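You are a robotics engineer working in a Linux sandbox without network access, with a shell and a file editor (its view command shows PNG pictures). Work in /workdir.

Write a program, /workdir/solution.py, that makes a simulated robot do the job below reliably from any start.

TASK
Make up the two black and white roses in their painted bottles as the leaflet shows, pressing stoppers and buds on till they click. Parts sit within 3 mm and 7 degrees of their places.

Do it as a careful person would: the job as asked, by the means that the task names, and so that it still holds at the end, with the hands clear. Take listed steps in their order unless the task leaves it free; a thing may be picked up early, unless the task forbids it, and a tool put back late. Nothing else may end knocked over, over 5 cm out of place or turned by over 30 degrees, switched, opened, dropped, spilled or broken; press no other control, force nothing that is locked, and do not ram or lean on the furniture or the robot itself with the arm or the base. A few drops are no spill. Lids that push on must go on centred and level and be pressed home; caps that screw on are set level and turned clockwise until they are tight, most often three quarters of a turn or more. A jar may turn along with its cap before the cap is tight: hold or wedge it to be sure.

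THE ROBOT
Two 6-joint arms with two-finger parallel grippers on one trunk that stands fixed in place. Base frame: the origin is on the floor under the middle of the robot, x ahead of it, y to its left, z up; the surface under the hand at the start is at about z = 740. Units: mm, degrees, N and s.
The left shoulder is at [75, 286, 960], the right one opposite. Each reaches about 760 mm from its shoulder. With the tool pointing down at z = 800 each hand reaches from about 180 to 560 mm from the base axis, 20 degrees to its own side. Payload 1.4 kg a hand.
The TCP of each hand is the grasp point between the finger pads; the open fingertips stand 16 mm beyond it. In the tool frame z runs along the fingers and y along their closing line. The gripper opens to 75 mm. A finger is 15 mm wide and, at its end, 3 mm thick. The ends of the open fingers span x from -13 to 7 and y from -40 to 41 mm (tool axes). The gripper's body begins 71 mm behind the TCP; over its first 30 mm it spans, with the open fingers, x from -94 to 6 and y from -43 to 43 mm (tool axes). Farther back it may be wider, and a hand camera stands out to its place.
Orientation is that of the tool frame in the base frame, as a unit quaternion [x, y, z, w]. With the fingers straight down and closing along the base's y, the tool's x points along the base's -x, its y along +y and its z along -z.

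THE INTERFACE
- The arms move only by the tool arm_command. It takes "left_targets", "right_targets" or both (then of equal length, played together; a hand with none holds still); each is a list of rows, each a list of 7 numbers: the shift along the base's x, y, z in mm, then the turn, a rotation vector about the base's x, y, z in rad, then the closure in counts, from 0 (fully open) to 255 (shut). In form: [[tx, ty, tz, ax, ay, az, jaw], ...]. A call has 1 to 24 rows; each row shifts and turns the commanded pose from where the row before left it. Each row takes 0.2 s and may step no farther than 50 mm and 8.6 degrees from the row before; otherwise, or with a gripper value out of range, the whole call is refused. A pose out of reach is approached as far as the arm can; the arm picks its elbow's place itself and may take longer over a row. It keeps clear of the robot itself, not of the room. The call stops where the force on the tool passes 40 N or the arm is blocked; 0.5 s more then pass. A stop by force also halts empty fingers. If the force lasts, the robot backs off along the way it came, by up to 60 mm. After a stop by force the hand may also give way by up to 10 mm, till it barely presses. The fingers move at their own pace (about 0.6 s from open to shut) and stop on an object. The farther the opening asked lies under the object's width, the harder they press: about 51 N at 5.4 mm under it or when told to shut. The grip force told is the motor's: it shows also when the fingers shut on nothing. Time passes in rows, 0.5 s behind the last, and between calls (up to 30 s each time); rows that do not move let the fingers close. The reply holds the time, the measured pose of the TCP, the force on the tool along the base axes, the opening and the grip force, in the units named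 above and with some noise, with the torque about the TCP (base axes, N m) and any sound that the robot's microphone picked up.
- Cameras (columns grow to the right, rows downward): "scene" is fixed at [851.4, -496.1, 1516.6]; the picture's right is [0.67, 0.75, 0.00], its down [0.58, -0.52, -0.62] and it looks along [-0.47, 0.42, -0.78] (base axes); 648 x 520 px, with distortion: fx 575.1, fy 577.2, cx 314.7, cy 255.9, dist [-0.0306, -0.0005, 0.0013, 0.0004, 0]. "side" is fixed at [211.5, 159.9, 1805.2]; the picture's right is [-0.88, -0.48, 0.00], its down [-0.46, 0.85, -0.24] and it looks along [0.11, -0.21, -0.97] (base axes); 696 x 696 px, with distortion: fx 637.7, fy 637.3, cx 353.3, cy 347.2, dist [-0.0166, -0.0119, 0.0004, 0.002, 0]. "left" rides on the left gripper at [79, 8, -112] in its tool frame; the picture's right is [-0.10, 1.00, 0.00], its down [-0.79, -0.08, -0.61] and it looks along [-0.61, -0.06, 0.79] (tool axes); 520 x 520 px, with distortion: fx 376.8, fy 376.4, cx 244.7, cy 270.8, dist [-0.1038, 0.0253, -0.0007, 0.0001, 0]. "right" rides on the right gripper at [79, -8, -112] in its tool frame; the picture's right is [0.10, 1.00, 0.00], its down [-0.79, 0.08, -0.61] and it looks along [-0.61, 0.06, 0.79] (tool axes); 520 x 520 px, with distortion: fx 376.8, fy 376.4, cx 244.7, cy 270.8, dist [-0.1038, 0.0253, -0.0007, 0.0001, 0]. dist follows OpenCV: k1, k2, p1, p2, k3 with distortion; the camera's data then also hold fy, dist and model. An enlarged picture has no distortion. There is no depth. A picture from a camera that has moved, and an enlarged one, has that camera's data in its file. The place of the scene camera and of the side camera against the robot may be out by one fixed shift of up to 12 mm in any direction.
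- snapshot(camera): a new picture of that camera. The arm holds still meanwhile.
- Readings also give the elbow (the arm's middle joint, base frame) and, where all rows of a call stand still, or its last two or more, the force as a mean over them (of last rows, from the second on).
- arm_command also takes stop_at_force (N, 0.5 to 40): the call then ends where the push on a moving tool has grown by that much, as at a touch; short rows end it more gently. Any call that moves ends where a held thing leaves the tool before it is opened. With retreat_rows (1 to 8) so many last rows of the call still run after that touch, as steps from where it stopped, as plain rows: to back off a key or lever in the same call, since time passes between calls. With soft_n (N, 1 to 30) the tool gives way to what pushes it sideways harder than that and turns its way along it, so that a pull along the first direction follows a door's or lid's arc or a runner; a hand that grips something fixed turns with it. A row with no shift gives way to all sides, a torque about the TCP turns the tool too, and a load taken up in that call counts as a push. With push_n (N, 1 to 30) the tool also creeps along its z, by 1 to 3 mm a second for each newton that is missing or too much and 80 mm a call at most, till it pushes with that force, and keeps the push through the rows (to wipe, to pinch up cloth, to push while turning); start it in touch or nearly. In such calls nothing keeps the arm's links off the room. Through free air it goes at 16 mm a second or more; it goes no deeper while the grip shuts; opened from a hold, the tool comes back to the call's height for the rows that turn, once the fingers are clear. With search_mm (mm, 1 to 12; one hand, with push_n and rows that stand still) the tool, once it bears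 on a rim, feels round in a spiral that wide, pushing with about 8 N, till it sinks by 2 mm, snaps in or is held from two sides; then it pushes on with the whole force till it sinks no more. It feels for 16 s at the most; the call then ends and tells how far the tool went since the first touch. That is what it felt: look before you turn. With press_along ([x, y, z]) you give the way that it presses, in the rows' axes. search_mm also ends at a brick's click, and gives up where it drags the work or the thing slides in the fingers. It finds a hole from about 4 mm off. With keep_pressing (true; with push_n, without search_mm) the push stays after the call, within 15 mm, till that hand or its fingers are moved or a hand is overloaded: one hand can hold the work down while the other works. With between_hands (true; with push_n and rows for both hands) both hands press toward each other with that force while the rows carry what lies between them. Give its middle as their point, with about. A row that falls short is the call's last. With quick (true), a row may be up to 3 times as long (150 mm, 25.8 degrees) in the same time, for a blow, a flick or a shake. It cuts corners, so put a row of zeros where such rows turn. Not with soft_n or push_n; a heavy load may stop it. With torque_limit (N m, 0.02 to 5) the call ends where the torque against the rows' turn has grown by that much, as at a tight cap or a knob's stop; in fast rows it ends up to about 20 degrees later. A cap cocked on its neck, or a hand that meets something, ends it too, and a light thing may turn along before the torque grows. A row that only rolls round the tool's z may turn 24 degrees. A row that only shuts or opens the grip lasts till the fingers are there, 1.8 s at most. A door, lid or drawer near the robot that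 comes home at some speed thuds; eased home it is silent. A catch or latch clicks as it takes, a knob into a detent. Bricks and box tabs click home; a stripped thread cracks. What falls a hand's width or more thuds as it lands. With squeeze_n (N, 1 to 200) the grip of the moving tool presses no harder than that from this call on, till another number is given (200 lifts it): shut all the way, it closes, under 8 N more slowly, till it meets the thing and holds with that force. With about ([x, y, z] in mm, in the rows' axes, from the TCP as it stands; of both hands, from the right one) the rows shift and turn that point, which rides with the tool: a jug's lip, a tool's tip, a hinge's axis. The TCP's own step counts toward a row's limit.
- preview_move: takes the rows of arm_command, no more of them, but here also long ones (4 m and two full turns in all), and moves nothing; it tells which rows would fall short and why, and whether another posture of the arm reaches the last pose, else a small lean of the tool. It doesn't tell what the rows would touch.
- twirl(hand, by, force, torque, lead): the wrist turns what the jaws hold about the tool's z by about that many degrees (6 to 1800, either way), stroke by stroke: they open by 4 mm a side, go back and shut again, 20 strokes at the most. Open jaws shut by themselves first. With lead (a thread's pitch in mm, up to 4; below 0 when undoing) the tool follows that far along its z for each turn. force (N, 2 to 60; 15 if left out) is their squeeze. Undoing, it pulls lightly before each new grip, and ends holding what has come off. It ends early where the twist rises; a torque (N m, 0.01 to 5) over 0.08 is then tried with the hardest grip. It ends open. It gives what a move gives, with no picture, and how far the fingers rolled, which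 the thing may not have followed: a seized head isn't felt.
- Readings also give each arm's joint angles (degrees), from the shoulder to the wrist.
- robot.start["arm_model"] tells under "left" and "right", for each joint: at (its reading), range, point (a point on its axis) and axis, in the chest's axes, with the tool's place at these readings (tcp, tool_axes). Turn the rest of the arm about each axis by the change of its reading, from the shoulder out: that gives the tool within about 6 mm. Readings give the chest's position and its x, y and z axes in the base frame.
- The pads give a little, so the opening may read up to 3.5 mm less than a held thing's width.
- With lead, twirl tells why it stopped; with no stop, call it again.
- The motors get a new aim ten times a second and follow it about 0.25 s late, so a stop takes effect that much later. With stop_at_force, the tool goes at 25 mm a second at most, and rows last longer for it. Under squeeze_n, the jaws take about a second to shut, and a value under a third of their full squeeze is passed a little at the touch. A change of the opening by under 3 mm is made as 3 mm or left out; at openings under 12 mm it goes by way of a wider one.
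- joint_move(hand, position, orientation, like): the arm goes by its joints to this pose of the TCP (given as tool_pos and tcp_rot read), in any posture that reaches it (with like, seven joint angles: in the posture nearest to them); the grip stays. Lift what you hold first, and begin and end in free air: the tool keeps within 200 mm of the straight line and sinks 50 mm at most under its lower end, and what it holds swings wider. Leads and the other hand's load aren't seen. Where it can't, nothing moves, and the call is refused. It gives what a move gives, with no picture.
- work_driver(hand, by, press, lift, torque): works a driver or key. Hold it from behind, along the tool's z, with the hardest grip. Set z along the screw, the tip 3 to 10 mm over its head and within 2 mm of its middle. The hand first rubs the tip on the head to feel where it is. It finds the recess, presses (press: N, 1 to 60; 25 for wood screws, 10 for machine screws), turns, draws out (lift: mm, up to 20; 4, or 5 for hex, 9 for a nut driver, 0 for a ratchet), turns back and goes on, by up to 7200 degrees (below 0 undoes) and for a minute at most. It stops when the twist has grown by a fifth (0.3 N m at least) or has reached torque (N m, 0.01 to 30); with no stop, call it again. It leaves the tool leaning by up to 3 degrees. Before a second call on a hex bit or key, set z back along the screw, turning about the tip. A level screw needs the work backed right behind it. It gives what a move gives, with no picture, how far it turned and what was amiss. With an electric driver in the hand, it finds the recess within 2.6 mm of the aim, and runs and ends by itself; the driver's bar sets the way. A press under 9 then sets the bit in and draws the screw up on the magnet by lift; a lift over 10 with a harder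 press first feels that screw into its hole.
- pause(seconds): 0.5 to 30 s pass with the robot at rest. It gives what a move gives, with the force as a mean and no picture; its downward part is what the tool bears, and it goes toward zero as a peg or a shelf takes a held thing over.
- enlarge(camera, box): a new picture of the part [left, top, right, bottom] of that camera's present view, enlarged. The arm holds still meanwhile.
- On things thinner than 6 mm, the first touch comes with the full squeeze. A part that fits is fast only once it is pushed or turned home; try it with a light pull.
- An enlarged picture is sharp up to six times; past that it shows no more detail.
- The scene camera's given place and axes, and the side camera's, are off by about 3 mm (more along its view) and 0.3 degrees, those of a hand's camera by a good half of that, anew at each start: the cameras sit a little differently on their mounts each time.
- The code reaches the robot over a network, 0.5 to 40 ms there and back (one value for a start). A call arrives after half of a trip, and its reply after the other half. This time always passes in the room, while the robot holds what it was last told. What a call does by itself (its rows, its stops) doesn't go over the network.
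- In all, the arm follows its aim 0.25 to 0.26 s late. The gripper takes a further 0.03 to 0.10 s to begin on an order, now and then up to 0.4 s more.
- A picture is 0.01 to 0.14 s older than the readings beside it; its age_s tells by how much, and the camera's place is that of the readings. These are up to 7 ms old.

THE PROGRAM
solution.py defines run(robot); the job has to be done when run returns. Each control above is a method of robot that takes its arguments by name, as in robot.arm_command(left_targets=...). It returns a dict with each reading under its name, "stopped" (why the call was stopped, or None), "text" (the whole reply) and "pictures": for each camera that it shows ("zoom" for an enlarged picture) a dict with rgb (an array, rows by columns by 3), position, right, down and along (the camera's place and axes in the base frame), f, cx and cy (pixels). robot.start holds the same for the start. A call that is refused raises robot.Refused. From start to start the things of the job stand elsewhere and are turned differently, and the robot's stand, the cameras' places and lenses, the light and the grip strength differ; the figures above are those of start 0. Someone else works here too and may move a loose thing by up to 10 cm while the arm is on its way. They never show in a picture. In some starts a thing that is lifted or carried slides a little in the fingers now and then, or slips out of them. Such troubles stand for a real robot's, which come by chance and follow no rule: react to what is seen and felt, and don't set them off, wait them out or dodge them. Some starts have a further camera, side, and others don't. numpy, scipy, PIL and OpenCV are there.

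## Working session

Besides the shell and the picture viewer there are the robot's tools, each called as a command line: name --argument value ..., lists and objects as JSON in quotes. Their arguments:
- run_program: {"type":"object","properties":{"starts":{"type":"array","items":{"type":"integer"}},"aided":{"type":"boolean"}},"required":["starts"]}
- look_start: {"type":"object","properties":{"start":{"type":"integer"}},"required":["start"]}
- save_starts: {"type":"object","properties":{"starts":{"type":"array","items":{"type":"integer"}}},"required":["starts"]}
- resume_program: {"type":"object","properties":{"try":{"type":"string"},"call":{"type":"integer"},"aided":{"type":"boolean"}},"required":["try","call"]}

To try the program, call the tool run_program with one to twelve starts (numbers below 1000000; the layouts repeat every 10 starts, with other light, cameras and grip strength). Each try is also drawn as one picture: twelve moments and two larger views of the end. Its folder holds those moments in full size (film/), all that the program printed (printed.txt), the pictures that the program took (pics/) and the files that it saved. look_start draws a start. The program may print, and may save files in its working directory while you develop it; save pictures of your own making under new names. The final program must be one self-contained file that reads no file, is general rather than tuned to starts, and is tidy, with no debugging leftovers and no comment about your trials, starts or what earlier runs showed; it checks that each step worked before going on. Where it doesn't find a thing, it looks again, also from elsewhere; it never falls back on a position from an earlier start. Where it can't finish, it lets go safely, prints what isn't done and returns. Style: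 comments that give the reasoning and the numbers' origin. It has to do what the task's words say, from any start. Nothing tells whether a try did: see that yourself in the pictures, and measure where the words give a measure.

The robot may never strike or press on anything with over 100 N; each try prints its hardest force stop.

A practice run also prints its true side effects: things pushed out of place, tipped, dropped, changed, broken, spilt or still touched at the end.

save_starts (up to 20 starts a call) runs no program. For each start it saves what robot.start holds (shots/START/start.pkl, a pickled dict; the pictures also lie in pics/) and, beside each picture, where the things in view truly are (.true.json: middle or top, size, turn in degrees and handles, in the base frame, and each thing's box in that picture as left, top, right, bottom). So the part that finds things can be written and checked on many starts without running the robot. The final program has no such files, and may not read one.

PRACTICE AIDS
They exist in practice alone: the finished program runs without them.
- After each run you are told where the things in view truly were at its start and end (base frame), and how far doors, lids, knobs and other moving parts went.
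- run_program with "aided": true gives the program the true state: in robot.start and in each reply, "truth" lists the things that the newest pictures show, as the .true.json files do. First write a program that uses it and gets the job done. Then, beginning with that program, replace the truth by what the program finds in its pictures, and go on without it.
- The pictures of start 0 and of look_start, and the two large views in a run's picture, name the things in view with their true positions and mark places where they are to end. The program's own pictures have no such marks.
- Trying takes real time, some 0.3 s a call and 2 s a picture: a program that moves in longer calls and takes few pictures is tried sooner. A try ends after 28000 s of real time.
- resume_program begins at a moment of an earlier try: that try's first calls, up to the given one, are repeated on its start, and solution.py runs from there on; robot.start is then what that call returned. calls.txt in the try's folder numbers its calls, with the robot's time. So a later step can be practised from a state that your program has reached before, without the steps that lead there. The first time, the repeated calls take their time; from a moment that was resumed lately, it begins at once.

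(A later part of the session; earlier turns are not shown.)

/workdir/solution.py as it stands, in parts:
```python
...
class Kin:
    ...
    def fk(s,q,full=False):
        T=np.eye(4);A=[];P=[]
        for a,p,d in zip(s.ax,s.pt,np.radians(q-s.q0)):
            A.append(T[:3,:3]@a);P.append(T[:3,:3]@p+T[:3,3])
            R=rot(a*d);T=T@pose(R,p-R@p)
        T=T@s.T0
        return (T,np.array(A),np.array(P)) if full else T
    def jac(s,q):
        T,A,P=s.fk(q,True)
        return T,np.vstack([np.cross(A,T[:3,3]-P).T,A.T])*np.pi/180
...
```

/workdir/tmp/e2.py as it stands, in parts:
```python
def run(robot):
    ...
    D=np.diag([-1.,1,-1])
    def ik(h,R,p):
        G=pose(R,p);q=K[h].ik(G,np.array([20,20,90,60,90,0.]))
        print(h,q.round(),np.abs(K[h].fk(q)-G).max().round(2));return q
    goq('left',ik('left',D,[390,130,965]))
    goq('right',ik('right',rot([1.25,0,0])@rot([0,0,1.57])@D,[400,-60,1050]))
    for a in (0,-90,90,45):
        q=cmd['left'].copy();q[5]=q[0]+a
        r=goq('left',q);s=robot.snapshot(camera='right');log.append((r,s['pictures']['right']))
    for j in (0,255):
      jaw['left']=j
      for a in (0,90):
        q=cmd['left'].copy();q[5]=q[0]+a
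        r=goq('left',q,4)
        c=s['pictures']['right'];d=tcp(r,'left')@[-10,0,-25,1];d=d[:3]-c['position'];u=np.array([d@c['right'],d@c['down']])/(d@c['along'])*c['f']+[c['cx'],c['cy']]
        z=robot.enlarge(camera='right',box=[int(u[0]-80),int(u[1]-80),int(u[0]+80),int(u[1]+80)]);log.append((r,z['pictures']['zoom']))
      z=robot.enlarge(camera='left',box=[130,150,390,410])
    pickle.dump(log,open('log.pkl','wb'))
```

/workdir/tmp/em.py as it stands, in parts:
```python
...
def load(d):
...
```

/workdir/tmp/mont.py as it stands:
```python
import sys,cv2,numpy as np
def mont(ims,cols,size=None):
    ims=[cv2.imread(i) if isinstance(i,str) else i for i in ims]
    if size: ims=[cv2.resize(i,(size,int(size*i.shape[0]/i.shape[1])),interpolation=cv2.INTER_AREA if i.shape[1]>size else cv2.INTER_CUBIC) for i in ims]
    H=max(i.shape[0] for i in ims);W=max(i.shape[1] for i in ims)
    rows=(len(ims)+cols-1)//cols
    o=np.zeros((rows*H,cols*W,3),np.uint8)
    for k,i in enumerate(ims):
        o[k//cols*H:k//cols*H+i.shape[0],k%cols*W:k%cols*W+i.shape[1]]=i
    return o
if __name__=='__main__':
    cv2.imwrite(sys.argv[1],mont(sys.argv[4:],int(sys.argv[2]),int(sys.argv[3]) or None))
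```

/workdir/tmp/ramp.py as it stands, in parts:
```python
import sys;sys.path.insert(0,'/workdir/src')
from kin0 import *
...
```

View /workdir/tmp/a.png

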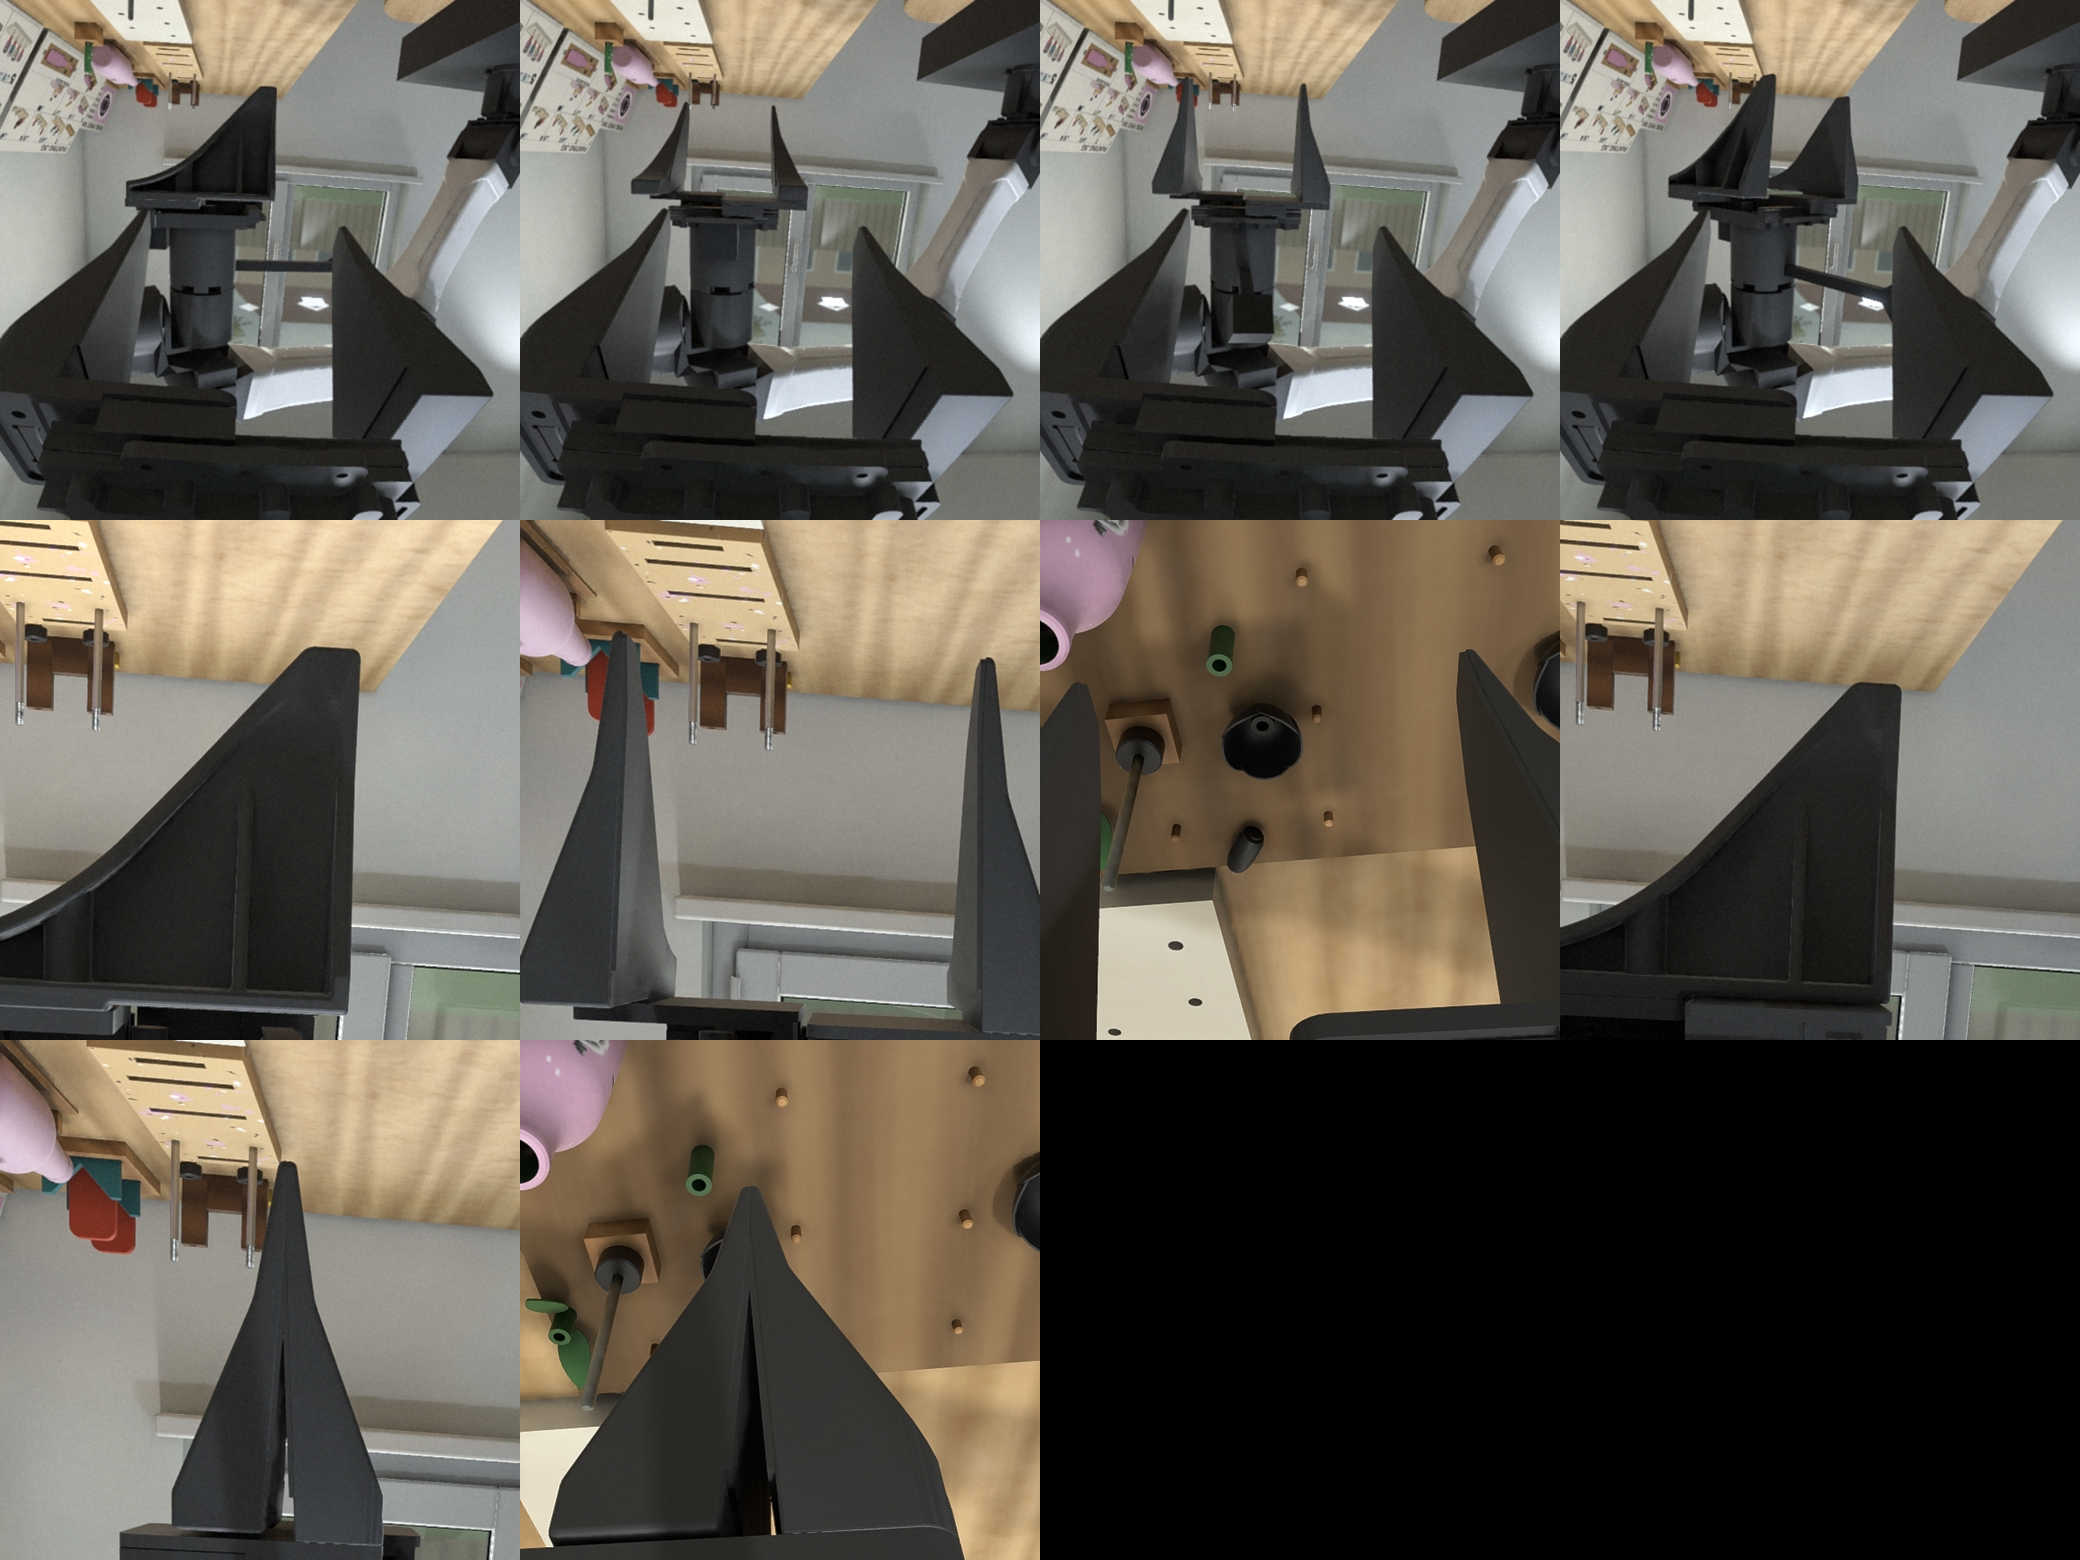

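```bash
cd /workdir
cat > tmp/ortho.py <<'E'
import sys;sys.path.insert(0,'/workdir/src');sys.path.insert(0,'/workdir/tmp')
from kin0 import *
import json,glob
from mont import mont
def proj(c,P):
    d=np.asarray(P,float)-c['position']
    z=d@c['along'];x,y=d@c['right']/z,d@c['down']/z
    if 'dist' in c:
        k=c['dist'];r2=x*x+y*y;s=1+k[0]*r2+k[1]*r2*r2
        x,y=x*s+2*k[2]*x*y+k[3]*(r2+2*x*x),y*s+k[2]*(r2+2*y*y)+2*k[3]*x*y
    return np.stack([c['f']*x+c['cx'],c.get('fy',c['f'])*y+c['cy']],-1)
def truth(i):
    return json.load(open(f'/workdir/shots/{i}/pics/000_scene.true.json'))['things']+json.load(open(f'/workdir/shots/{i}/pics/000_side.true.json'))['things']
if __name__=='__main__':
  out=[]
  for i in (10,11,12,13,14,15,16,17,18,19,1,3):
    s=pickle.load(open(f'shots/{i}/start.pkl','rb'))
    o=np.array([t['centre'] for t in truth(i) if t['name']=='name plate'][0])-[545,-5,0]
    X,Y=np.meshgrid(np.arange(900,220,-1.9)+o[0],np.arange(600,-600,-1.9)+o[1],indexing='ij')
    c=s['pictures']['side'];u=proj(c,np.stack([X,Y,X*0+745],-1)).astype(np.float32)
    im=cv2.remap(c['rgb'][...,::-1],u[...,0],u[...,1],cv2.INTER_LINEAR);cv2.putText(im,str(i),(5,25),0,1,(0,0,255),2)
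    out.append(im)
  cv2.imwrite('tmp/a.png',mont(out,3))
E
python3 tmp/ortho.py
```

```text
(no output)
```

View /workdir/tmp/a.png

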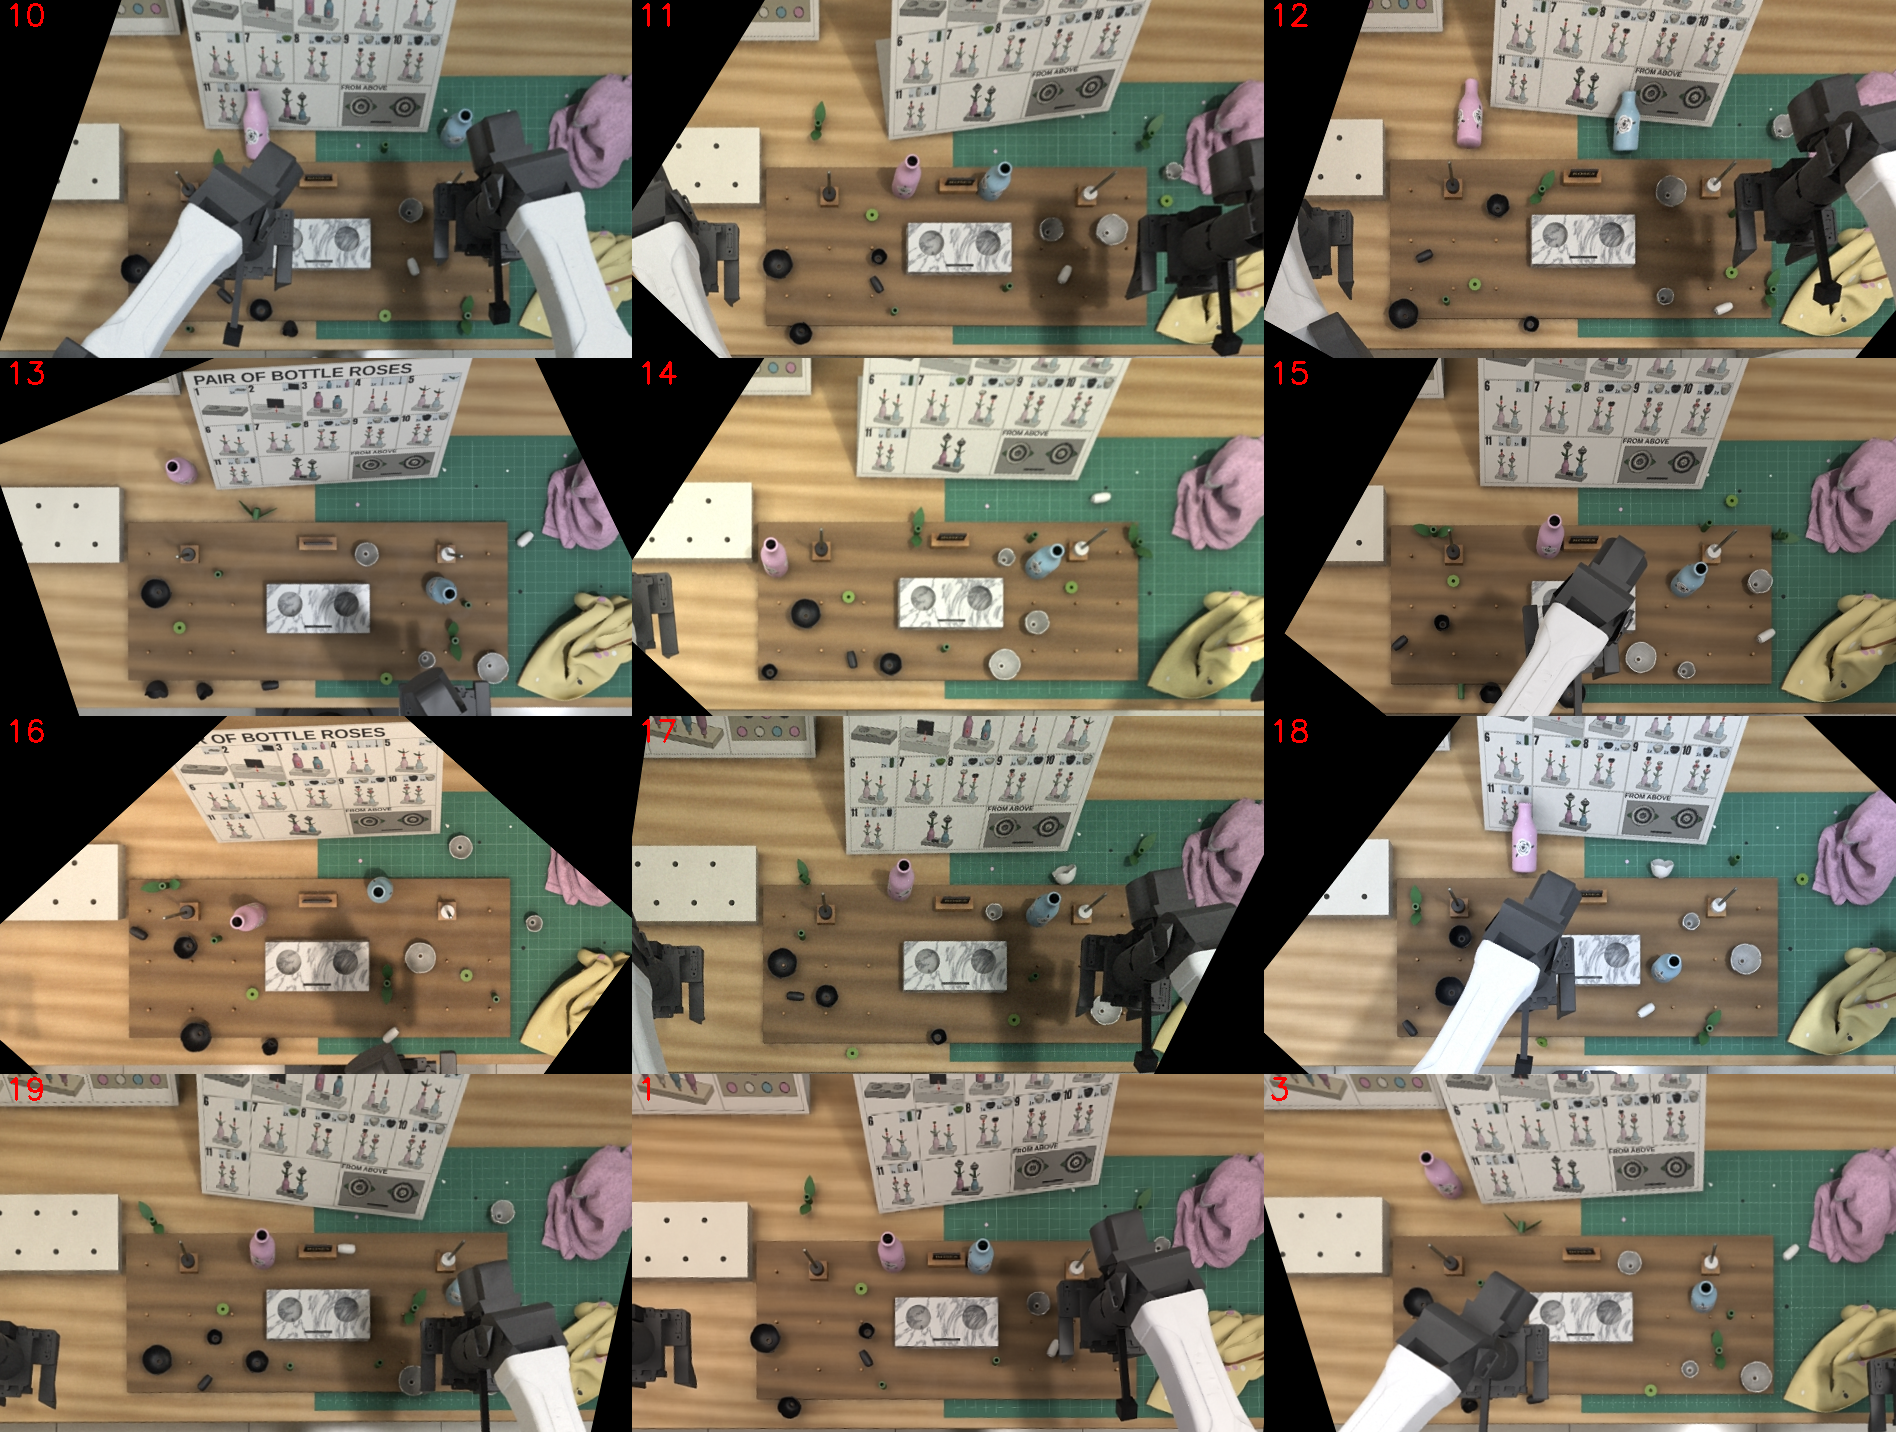

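```bash
cd /workdir
cat > build.sh <<'E'
#!/bin/bash
# usage: build.sh [experiment file]  -> solution.py ; always also writes tmp/lib.py for offline work
cd /workdir
cat src/[a-j]_*.py > tmp/lib.py
if [ -n "$1" ]; then cat tmp/lib.py "$@" > solution.py; else cp tmp/lib.py solution.py; fi
python3 -m py_compile solution.py
E
chmod +x build.sh
cat > src/a_geom.py <<'E'
"""Make up the pair of bottle roses as the leaflet shows."""
import itertools

import cv2
import numpy as np
from scipy.spatial.transform import Rotation

X, Y, Z = np.eye(3)


class Trouble(Exception):
    """A step did not work out; the message says what was seen or felt."""


# --------------------------------------------------------------------------------------
# Geometry.  Poses are 4 x 4 matrices in mm; angles are in degrees; arrays may be stacked.
# --------------------------------------------------------------------------------------

def norm(v):
    return np.linalg.norm(v, axis=-1)


def unit(v):
    v = np.asarray(v, float)
    return v / np.maximum(norm(v), 1e-12)[..., None]


def turn(rotvec):
    """Rotation matrices for rotation vectors given in degrees."""
    v = np.radians(np.asarray(rotvec, float))
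    return Rotation.from_rotvec(v.reshape(-1, 3)).as_matrix().reshape(v.shape + (3,))


def about(axis, angle):
    return turn(np.asarray(angle, float)[..., None] * axis)


def turn_of(R):
    """Rotation vectors in degrees for rotation matrices."""
    return np.degrees(Rotation.from_matrix(R.reshape(-1, 3, 3)).as_rotvec()).reshape(R.shape[:-1])


def angle(a, b):
    return np.degrees(np.arccos(np.clip((unit(a) * unit(b)).sum(-1), -1, 1)))


def pose(R=np.eye(3), p=(0, 0, 0)):
    R, p = np.asarray(R, float), np.asarray(p, float)
    T = np.zeros(np.broadcast_shapes(R.shape[:-2], p.shape[:-1]) + (4, 4))
    T[..., :3, :3], T[..., :3, 3], T[..., 3, 3] = R, p, 1
    return T


def inv(T):
    R = np.swapaxes(T[..., :3, :3], -1, -2)
    return pose(R, -(R @ T[..., :3, 3:])[..., 0])


def carry(T, points):
    """Points (n x 3, or one) taken through one pose or a stack of them."""
    points = np.asarray(points, float)
    if points.ndim == 1:
        return T[..., :3, :3] @ points + T[..., :3, 3]
    return points @ np.swapaxes(T[..., :3, :3], -1, -2) + T[..., None, :3, 3]


def nudged(T, step):
    """T shifted by step[:3] and turned about its own origin by step[3:], along world axes."""
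    step = np.asarray(step, float)
    return pose(turn(step[..., 3:]) @ T[..., :3, :3], T[..., :3, 3] + step[..., :3])


def shifted(T, shift):
    return pose(T[..., :3, :3], T[..., :3, 3] + shift)


def step_to(A, B):
    """The step for which nudged(A, step) is B."""
    R = B[..., :3, :3] @ np.swapaxes(A[..., :3, :3], -1, -2)
    return np.concatenate([B[..., :3, 3] - A[..., :3, 3], turn_of(R)], -1)


def swing(a, b):
    """The shortest rotation that takes direction a to direction b."""
    axis = np.cross(a, b)
    axis = np.where(norm(axis)[..., None] < 1e-9, np.cross(a, X + 0.37 * Y), axis)
    return turn(unit(axis) * angle(a, b)[..., None])


def grid(*axes):
    """All combinations of the given values, one flat array for each axis."""
    return [g.ravel() for g in np.meshgrid(*axes, indexing="ij")]


class View:
    """A picture without distortion, together with the pose of its camera."""

    def __init__(self, picture, T):
        self.K = np.array([[picture["f"], 0, picture["cx"]],
                           [0, picture.get("fy", picture["f"]), picture["cy"]], [0, 0, 1.0]])
        self.rgb = np.ascontiguousarray(picture["rgb"], np.uint8)
        if "dist" in picture:
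            self.rgb = cv2.undistort(self.rgb, self.K, np.asarray(picture["dist"], float))
        self.T, self.f = T, self.K[0, 0]
        self.size = np.array(self.rgb.shape[1::-1])
        self.screens = []           # bodies of the robot that stand in this view

    @property
    def eye(self):
        return self.T[:3, 3]

    def project(self, points):
        """Pixels and depths of world points."""
        p = (points - self.eye) @ self.T[:3, :3] @ self.K.T
        return p[..., :2] / np.maximum(p[..., 2:], 1.0), p[..., 2]

    def rays(self, pixels):
        ones = np.ones(np.shape(pixels)[:-1] + (1,))
        return np.concatenate([pixels, ones], -1) @ np.linalg.inv(self.K).T @ self.T[:3, :3].T

    def on_plane(self, pixels, z):
        rays = self.rays(pixels)
        return self.eye + rays * (z - self.eye[2]) / np.minimum(rays[..., 2:], -1e-6)

    def inside(self, pixels, margin=2):
        return ((pixels >= margin) & (pixels < self.size - 1 - margin)).all(-1)


def camera_pose(picture):
    axes = np.array([picture["right"], picture["down"], picture["along"]]).T
    return pose(Rotation.from_matrix(axes).as_matrix(), picture["position"])


def sample(image, pixels):
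    """Bilinear samples of an image at an array of pixels."""
    flat = np.asarray(pixels, np.float32).reshape(-1, 2)
    padded = np.concatenate([flat, np.zeros((-len(flat) % 256 or 256, 2), np.float32)])
    out = cv2.remap(image, padded.reshape(-1, 256, 2), None, cv2.INTER_LINEAR,
                    borderMode=cv2.BORDER_REPLICATE)
    return out.reshape((-1,) + image.shape[2:])[:len(flat)].reshape(pixels.shape[:-1] + image.shape[2:])

E
cat > src/b_arm.py <<'E'

# --------------------------------------------------------------------------------------
# The arms.  Joint vectors hold the six real joints as they are read: base, shoulder,
# elbow, wrist pitch, wrist swing, roll.
# --------------------------------------------------------------------------------------

REAL_JOINTS = [0, 1, 3, 4, 5, 6]            # the third of the seven that are told is rigid
FLIP = np.diag([-1.0, 1.0, -1.0])           # the tool's axes when it points straight down


class Chain:
    """Forward and inverse kinematics of one arm. The lengths are those of arm_model."""

    LINKS = np.array([264.0, 252.24, 74.0])     # upper arm, forearm, wrist
    KINK = 13.76                                # the forearm's chord rises 60 mm in 245 mm
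    SHOULDER = 20.0                             # ahead of the base joint's axis
    TCP = np.array([-44.0, 0.0, -166.3])        # from where swing and roll axes cross

    def __init__(self, side, base=np.zeros(6), links=np.zeros(3)):
        self.side = side
        self.base = nudged(pose(p=[60, 300 * side, 960]), base)
        self.links = self.LINKS + links

    def frames(self, q):
        """The tool's pose, and for each joint a point on its axis and that axis."""
        q = np.moveaxis(np.asarray(q, float), -1, 0)
        yaw = self.base[:3, :3] @ about(Z, -self.side * q[0])
        shoulder = self.base[:3, 3] + self.SHOULDER * yaw[..., 0]
        elbow = shoulder + self.links[0] * (yaw @ about(Y, q[1]))[..., 2]
        wrist = elbow + self.links[1] * (yaw @ about(Y, q[1] + q[2] - 90 - self.KINK))[..., 0]
        pitch = yaw @ about(Y, q[1] + q[2] + q[3] - 180)
        cross = wrist - self.links[2] * pitch[..., 2]
        R = pitch @ about(X, self.side * (q[4] - 90)) @ about(Z, self.side * q[5])
        points = [self.base[:3, 3] + 0 * shoulder, shoulder, elbow, wrist, cross, cross]
        axes = [-self.side * yaw[..., 2], yaw[..., 1], yaw[..., 1], yaw[..., 1],
                self.side * pitch[..., 0], self.side * R[..., 2]]
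        return pose(R @ FLIP, cross + R @ self.TCP), np.stack(points, -2), np.stack(axes, -2)

    def forward(self, q):
        return self.frames(q)[0]

    def jacobian(self, q, point=None):
        """Shift of a point on the tool (the TCP if none) and turn, per degree of each joint."""
        T, points, axes = self.frames(q)
        point = T[:3, 3] if point is None else point
        return np.vstack([np.radians(np.cross(axes, point - points)).T, axes.T])

    def inverse(self, T):
        """Joints for tool poses, elbow up; NaN where the pose is too far away."""
        T = inv(self.base) @ T
        R = T[..., :3, :3] @ FLIP
        cross = T[..., :3, 3] - R @ self.TCP
        yaw = np.degrees(np.arctan2(cross[..., 1], cross[..., 0]))
        M = about(Z, -yaw) @ R
        pitch = np.arctan2(M[..., 0, 2], M[..., 2, 2])
        upper, fore, wrist = self.links
        out = norm(cross[..., :2]) - self.SHOULDER + wrist * np.sin(pitch)
        up = cross[..., 2] + wrist * np.cos(pitch)
        with np.errstate(invalid="ignore"):
            bend = np.arccos((out ** 2 + up ** 2 - upper ** 2 - fore ** 2) / (2 * upper * fore))
        lean = np.degrees(np.arctan2(out, up) - np.arctan2(fore * np.sin(bend), upper + fore * np.cos(bend)))
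        elbow = np.degrees(bend) + self.KINK
        return np.stack([-self.side * yaw, lean, elbow, np.degrees(pitch) + 180 - lean - elbow,
                         90 - self.side * np.degrees(np.arcsin(np.clip(M[..., 1, 2], -1, 1))),
                         self.side * np.degrees(np.arctan2(M[..., 1, 0], M[..., 1, 1]))], -1)


class Errors:
    """How the true arm differs from what its motors read. Each entry: usual value, spread."""

    PRIOR = {
        "zero": ([0] * 6, [1, 1, 1.5, 3, 3, 3]),                      # joint zeros, degrees
        "base": ([0] * 6, [7, 7, 4, 0.4, 0.6, 0.4]),                  # mm and degrees
        "links": ([0] * 3, [1.5] * 3),                                # mm
        "mount": ([0] * 6, [2, 2, 2, 0.25, 0.25, 0.25]),              # the camera on the hand
        "sag": ([0, 0.11, -0.15, 0.8, 0.9, 0], [1e-3, 0.06, 0.08, 0.25, 0.5, 1e-3]),  # degrees per N m
        "gain": ([0, -0.55, 0, 0, 0, 0], [0.15, 0.3, 0.25, 0.3, 0.2, 0.05]),       # degrees per radian
        "play": ([0.17, 0.06, 0.04, 0.04, 0.07, 0.07], [0.03] * 6),   # half the backlash, degrees
    }
    MEAN, SPREAD = (np.concatenate(column).astype(float) for column in zip(*PRIOR.values()))
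    MIDDLE = np.array([25, 20, 90, 60, 90, 0])
    MASSES = [1.5, 1.0, 0.45, 0.4, 0.8]         # kg, estimates for the links from the upper arm out

    def __init__(self, side, mount, values=MEAN):
        ends = np.cumsum([len(mean) for mean, _ in self.PRIOR.values()])
        self.zero, base, links, shift, self.sag, self.gain, self.play = np.split(values, ends[:-1])
        self.values, self.chain, self.mount = values, Chain(side, base, links), nudged(mount, shift)

    def bend(self, q, slack):
        """True minus read joint angles. slack tells to which side the backlash is taken up."""
        T, points, axes = self.chain.frames(q)
        middles = [(points[..., i, :] + points[..., i + 1, :]) / 2 for i in (1, 2, 3, 4)]
        middles.append(carry(T, [44, 0, -100]) * 0 + carry(T, [-35, 0, -100]))
        torque = np.zeros(np.shape(q))
        for i, (middle, mass) in enumerate(zip(middles, self.MASSES)):
            lever = (middle[..., None, :] - points[..., :i + 2, :]) / 1000
            torque[..., :i + 2] += (np.cross(lever, -9.81 * mass * Z) * axes[..., :i + 2, :]).sum(-1)
        return self.zero + self.sag * torque + self.gain * np.radians(q - self.MIDDLE) - self.play * slack

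    def tool(self, q, slack=0):
        return self.chain.forward(q + self.bend(q, slack))

    def joints(self, T, slack=0):
        """The readings at which the tool truly has the pose T."""
        true = self.chain.inverse(T)
        safe = np.nan_to_num(true)
        return true - self.bend(safe - self.bend(safe, slack), slack)

E
sed -i 's/carry(T, \[44, 0, -100\]) \* 0 + //' src/b_arm.py
cat > src/c_move.py <<'E'

class Arm:
    """One arm: what it was told, what it reads, and where it truly is."""

    # A joint comes to rest this far behind its command (degrees), going up and going down.
    LAG_UP = np.array([0.45, 0.95, 0.65, 0.50, 0.70, 0.65])
    LAG_DOWN = np.array([0.30, 1.45, 0.85, 0.55, 0.55, 0.55])

    def __init__(self, robot, name):
        self.robot, self.name = robot, name
        self.side = 1 if name == "left" else -1
        self.ideal = Chain(self.side)
        model = robot.start["arm_model"][name]
        self.limits = np.array(model["range"], float)[REAL_JOINTS]
        self.q = np.array(model["at"], float)[REAL_JOINTS]
        self.told, self.slack, self.jaw = self.q.copy(), np.zeros(6), 0
        self.lens = robot.start["pictures"][name]
        self.given_mount = inv(self.ideal.forward(self.q)) @ camera_pose(self.lens)
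        self.errors = Errors(self.side, self.given_mount)
        self.read(robot.start)

    def read(self, reply):
        """Take in a reply. Joints come in tenths of a degree; the tool's pose refines them."""
        coarse = np.array(reply[self.name + "_joint angles"], float)[REAL_JOINTS]
        tool = pose(Rotation.from_quat(reply[self.name + "_tcp_rot"]).as_matrix(), reply[self.name + "_tool_pos"])
        noise = np.array([0.1] * 3 + [0.04] * 3 + [0.03] * 6)
        rows = np.vstack([self.ideal.jacobian(coarse), np.eye(6)]) / noise[:, None]
        misfit = np.r_[step_to(self.ideal.forward(coarse), tool), np.zeros(6)] / noise
        q = coarse + np.linalg.lstsq(rows, misfit, rcond=None)[0]
        self.slack = np.clip(self.slack + (q - self.q) / np.maximum(self.errors.play, 0.02), -1, 1)
        self.q = q
        self.gap = reply[self.name + "_finger_gap"]
        self.grip = reply[self.name + "_finger_force"]
        self.force = np.array(reply[self.name + "_contact_force"], float)

    @property
    def tool(self):
        return self.errors.tool(self.q, self.slack)

    def play(self, path, rest=0, pace=1.0, **options):
        """Command the joints along a path, then stand still for so many rows."""
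        joints = [self.told]
        for q in path:
            ends = self.ideal.forward(np.linspace(joints[-1], q, 9))
            steps = step_to(ends[:-1], ends[1:])
            # A row may step 50 mm and 8.6 degrees; stay well under both.
            count = max(norm(steps[:, :3]).sum() / 36, norm(steps[:, 3:]).sum() / 7) / pace
            joints.extend(np.linspace(joints[-1], q, max(1, int(np.ceil(count))) + 1)[1:])
        joints = np.array(joints + [joints[-1]] * rest)
        poses = self.ideal.forward(joints)
        steps = step_to(poses[:-1], poses[1:])
        rows = [[*map(float, s[:3]), *map(float, np.radians(s[3:])), int(self.jaw)] for s in steps]
        for first in range(0, len(rows), 24):
            reply = self.robot.arm_command(**{self.name + "_targets": rows[first:first + 24]}, **options)
            self.read(reply)
            self.told = joints[min(first + 24, len(rows))]
            if reply["stopped"]:
                break
        return reply

    def lead(self, direction):
        """How far a command must lie ahead for the joints to arrive, coming this way."""
        way = np.clip(direction / 0.15, -1, 1)
        return way * np.where(way > 0, self.LAG_UP, self.LAG_DOWN)

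    def centred(self):
        """The command that leaves every joint in the middle of its friction band."""
        return self.q + (self.LAG_UP - self.LAG_DOWN) / 2

E
cat > tmp/e3.py <<'E'
import pickle
def run(robot):
    a=Arm(robot,'left')
    q=a.ideal.inverse(pose(about(Y,-25)@FLIP,[420,60,960]))
    a.play([q],5)
    log=[]
    def P(tag,q0):
        log.append((tag,a.q-q0,a.told-a.q,a.ideal.forward(a.q)[:3,3]))
    # pulses of growing size on all joints
    for sg in (1,-1,1,-1):
        for amp in np.r_[np.arange(.8,2.3,.1)]:
            q0=a.q.copy();c=a.centred()
            a.play([c+sg*amp*(a.LAG_UP+a.LAG_DOWN)/2,c],1)
            P(('pulse',sg*amp),q0)
    # decaying dither round a target
    rng=np.random.default_rng(0)
    for mode in (0,1,2):
      for i in range(12):
        t=q+rng.uniform(-1,1,6);c=t+(a.LAG_UP-a.LAG_DOWN)/2;b=(a.LAG_UP+a.LAG_DOWN)/2
        if mode==0: a.play([c+(-1)**k*s*b for k,s in enumerate(np.linspace(3,.8,20))]+[c],3)
        if mode==1: a.play([c+(-1)**k*s*b for k,s in enumerate([2.]*20)]+[c+b,c],2)
        if mode==2: a.play([t+a.lead(t-a.q)],5)
        P(('dither',mode),t)
    pickle.dump(log,open('log.pkl','wb'))
E
./build.sh tmp/e3.py; cat > tmp/env.py <<'E'
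import os,sys;os.environ['OPENBLAS_NUM_THREADS']='1'
sys.path.insert(0,'/workdir/tmp')
from lib import *
import pickle,json,glob,time
from mont import mont
np.set_printoptions(precision=2,suppress=True,linewidth=200)
def last(n=0,s='*'):
    r=sorted(glob.glob(f'/workdir/runs/*_start{s}'));return r[-1-n]
E
cd tmp; python3 - <<'E'
from env import *
s=pickle.load(open('../shots/0/start.pkl','rb'))
for h,sd in(('left',1),('right',-1)):
    m=s['arm_model'][h];q=np.array(m['at'])[REAL_JOINTS];c=Chain(sd)
    print(c.forward(q)[:3,3],m['tcp'],np.abs(c.forward(q)[:3,:3].T-m['tool_axes']).max())
    q=np.array([[20,30,70,50,60,40.],[-10,-5,120,-20,140,-100]]);print(c.inverse(c.forward(q)))
    import kin0 if False else None
E
python3 - <<'E'
from env import *
sys.path.insert(0,'../src');import kin0
s=pickle.load(open('../shots/0/start.pkl','rb'))
for h,sd in(('left',1),('right',-1)):
    m=s['arm_model'][h];q=np.array(m['at'])[REAL_JOINTS];c=Chain(sd);k=kin0.Kin(m,np.array([0,0,960.]))
    q=np.array([[20,30,70,50,60,40.],[-10,-5,120,-20,140,-100]]);print(c.inverse(c.forward(q)),step_to(c.forward(q[1]),k.fk(q[1])),np.abs(c.jacobian(q[1])[:3]-k.jac(q[1])[1][:3]).max())
    e=Errors(sd,np.eye(4));print(e.joints(e.tool(q)))
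E
```

```text
[[  20.   30.   70.   50.   60.   40.]
 [ -10.   -5.  120.  -20.  140. -100.]] [ 0.07 -0.02 -0.07 -0.    0.   -0.  ] 0.0014915881128972908
[[  20.   30.   70.   50.   60.   40.]
 [ -10.   -5.  120.  -20.  140. -100.]]
[[  20.   30.   70.   50.   60.   40.]
 [ -10.   -5.  120.  -20.  140. -100.]] [ 0.01 -0.03 -0.15  0.01 -0.01  0.  ] 0.002707850860919958
[[  20.   30.   70.   50.   60.   40.]
 [ -10.   -5.  120.  -20.  140. -100.]]  File "<stdin>", line 7
    import kin0 if False else None
                ^^
SyntaxError: invalid syntax
```

run_program --starts '[6]' --aided true

```text
start 6: the program ran to its end; ended at 329 s after 121 calls; force stops 0; side effects: none; picture: runs/009_start6/film.png
truly, at the start (base frame, mm): bud bottle middle [518.0, 114.0, 806.0], turned 82.0 degrees; leaf sprig middle [573.0, 282.0, 763.0], turned -83.0 degrees; stem sleeve middle [364.0, -334.0, 763.0], turned 148.0 degrees; calyx middle [370.0, 119.0, 754.0], turned 60.0 degrees; large petal cup middle [440.0, -195.0, 762.0], turned 143.0 degrees; medium petal cup middle [460.0, 238.0, 762.0], turned -129.0 degrees; small petal cup middle [501.0, -407.0, 752.0], turned 24.0 degrees; bud bottle middle [566.0, -122.0, 796.0], turned 117.0 degrees; leaf sprig middle [392.0, -133.0, 763.0], turned -2.0 degrees; stem sleeve middle [473.0, 184.0, 763.0], turned -25.0 degrees; calyx middle [404.0, -281.0, 754.0], turned 30.0 degrees; large petal cup middle [295.0, 219.0, 762.0], turned 73.0 degrees; medium petal cup middle [643.0, -270.0, 753.0], turned -178.0 degrees; small petal cup middle [273.0, 85.0, 753.0], turned 143.0 degrees; name plate middle [545.0, -5.0, 772.0], turned -90.0 degrees; stopper stem middle [525.0, 235.0, 809.0], turned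 -90.0 degrees
truly, at the end (base frame, mm): bud bottle middle [518.0, 114.0, 806.0], turned 82.0 degrees; leaf sprig middle [573.0, 282.0, 763.0], turned -83.0 degrees; stem sleeve middle [364.0, -334.0, 763.0], turned 148.0 degrees; calyx middle [370.0, 119.0, 754.0], turned 60.0 degrees; large petal cup middle [440.0, -195.0, 762.0], turned 143.0 degrees; medium petal cup middle [460.0, 238.0, 762.0], turned -129.0 degrees; small petal cup middle [501.0, -407.0, 752.0], turned 24.0 degrees; bud bottle middle [566.0, -122.0, 796.0], turned 117.0 degrees; leaf sprig middle [392.0, -133.0, 763.0], turned -2.0 degrees; stem sleeve middle [473.0, 184.0, 763.0], turned -25.0 degrees; calyx middle [404.0, -281.0, 754.0], turned 30.0 degrees; large petal cup middle [295.0, 219.0, 762.0], turned 73.0 degrees; medium petal cup middle [643.0, -270.0, 753.0], turned -178.0 degrees; small petal cup middle [273.0, 85.0, 753.0], turned 143.0 degrees; name plate middle [545.0, -5.0, 772.0], turned -90.0 degrees; stopper stem middle [525.0, 235.0, 809.0], turned -90.0 degrees
```

```bash
cd /workdir/tmp; python3 - <<'E'
from env import *
L=pickle.load(open(last()+'/log.pkl','rb'))
for t,d,lag,p in L[:30]: print(t[0],round(t[1],1),d)
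for m in range(3):
    D=np.array([d for t,d,_,_ in L if t==('dither',m)]);print(m,'mean',D.mean(0),'sd',D.std(0))
E
```

```text
pulse 0.8 [ 0.02 -0.09  0.02  0.01 -0.11 -0.1 ]
pulse 0.9 [ 0.08  0.02 -0.02  0.05  0.01  0.03]
pulse 1.0 [-0.   -0.01  0.03 -0.05  0.   -0.  ]
pulse 1.1 [-0.04  0.01 -0.   -0.01  0.01 -0.02]
pulse 1.2 [ 0.01 -0.01  0.01  0.01 -0.    0.  ]
pulse 1.3 [ 0.05 -0.01 -0.    0.01 -0.01  0.02]
pulse 1.4 [ 0.07 -0.01 -0.04  0.06  0.01  0.03]
pulse 1.5 [-0.04 -0.03 -0.01  0.23  0.01  0.05]
pulse 1.6 [-0.05  0.    0.01  0.    0.06  0.09]
pulse 1.7 [-0.08  0.03  0.03  0.01  0.02  0.01]
pulse 1.8 [-0.06 -0.    0.    0.1  -0.01 -0.01]
pulse 1.9 [ 0.01 -0.    0.    0.   -0.    0.01]
pulse 2.0 [ 0.06 -0.    0.45  0.03  0.11  0.15]
pulse 2.1 [ 0.11 -0.01  0.3   0.04  0.13  0.17]
pulse 2.2 [ 0.12  0.    0.5  -0.02  0.09  0.13]
pulse -0.8 [ 0.01  0.01  0.   -0.01 -0.    0.  ]
pulse -0.9 [ 0.01 -0.01 -0.    0.01 -0.    0.  ]
pulse -1.0 [-0.14 -0.   -0.01 -0.01 -0.02 -0.01]
pulse -1.1 [-0.04 -0.01 -0.    0.    0.01  0.02]
pulse -1.2 [ 0.04 -0.02 -0.01  0.01 -0.   -0.03]
pulse -1.3 [-0.07 -0.25  0.06 -0.07  0.03 -0.  ]
pulse -1.4 [ 0.17 -0.04 -0.04 -0.1  -0.02  0.02]
pulse -1.5 [ 0.08  0.   -0.   -0.    0.01  0.03]
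pulse -1.6 [-0.01 -0.    0.    0.    0.   -0.  ]
pulse -1.7 [ 0.   -0.02 -0.01  0.01  0.   -0.  ]
pulse -1.8 [-0.03 -0.11  0.   -0.01  0.   -0.02]
pulse -1.9 [-0.2   0.02 -0.02 -0.32 -0.08 -0.21]
pulse -2.0 [-0.31 -0.09  0.02 -0.1  -0.03 -0.24]
pulse -2.1 [-0.13 -0.3   0.01 -0.07 -0.09 -0.19]
pulse -2.2 [ 0.13 -0.14  0.01 -0.42 -0.04  0.03]
0 mean [ 0.08 -0.15  0.01  0.08  0.07  0.15] sd [0.1  0.22 0.22 0.16 0.11 0.12]
1 mean [ 0.04 -0.38 -0.07  0.03  0.03  0.06] sd [0.14 0.18 0.32 0.18 0.08 0.11]
2 mean [-0.02  0.1  -0.16  0.08  0.05  0.11] sd [0.16 0.18 0.45 0.34 0.13 0.18]
```

```bash
cd /workdir/tmp
python3 - <<'E'
from env import *
out=[]
for i,cam,z,xr,yr in ((16,'side',919,(300,-200),(550,-550)),(6,'side',919,(300,-200),(550,-550)),(14,'side',919,(300,-200),(550,-550))):
    s=pickle.load(open(f'../shots/{i}/start.pkl','rb'));c=s['pictures'][cam];v=View(c,camera_pose(c))
    Xs,Ys=np.meshgrid(np.arange(*xr,-1.),np.arange(*yr,-1.),indexing='ij')
    im=sample(v.rgb,v.project(np.stack([Xs,Ys,Xs*0+z],-1))[0])[...,::-1].copy()
    im=np.clip(im*1.6,0,255).astype(np.uint8)
    for x in range(-100,300,100): cv2.line(im,(0,xr[0]-x),(1100,xr[0]-x),(0,0,255));cv2.putText(im,str(x),(0,xr[0]-x),0,.5,(0,0,255))
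    for y in range(-500,600,100): cv2.line(im,(yr[0]-y,0),(yr[0]-y,600),(0,0,255));cv2.putText(im,str(y),(yr[0]-y,15),0,.5,(0,0,255))
    out.append(im)
cv2.imwrite('a.png',mont(out[1:],2,900))
for d in ('007_start6','007_start1','007_start14'):
    B=pickle.load(open(f'../runs/{d}/ba.pkl','rb'));P=B['X']
    L=P[(P[:,0]>620)&(P[:,2]>775)&(P[:,1]<220)&(P[:,1]>-260)]
    best=0;rng=np.random.default_rng(0)
    for k in range(300):
        a=L[rng.choice(len(L),3,False)];n=unit(np.cross(a[1]-a[0],a[2]-a[0]));ok=abs((L-a[0])@n)<2
        if ok.sum()>best:best=ok.sum();N=n*np.sign(n[2]);I=L[ok]
    print(d,best,len(L),N,angle(N,Z),I.min(0),I.max(0))
    for nm,m in (('pinkcloth',(P[:,0]>480)&(P[:,1]<-440)),('yellow',(P[:,0]<470)&(P[:,1]<-420))):
        if m.sum()>3:print(nm,m.sum(),np.percentile(P[m,2],[10,50,90,100]))
E
```

```text
007_start6 168 169 [-0.87 -0.03  0.5 ] 60.0355611104919 [ 672.75 -214.18  775.58] [718.47 174.36 842.46]
007_start1 150 152 [-0.86 -0.11  0.5 ] 59.90774492912372 [ 660.53 -250.38  775.4 ] [722.93 126.05 866.7 ]
007_start14 157 159 [-0.87  0.02  0.5 ] 60.111230424545035 [ 690.81 -257.06  775.29] [752.75 119.34 873.77]
```

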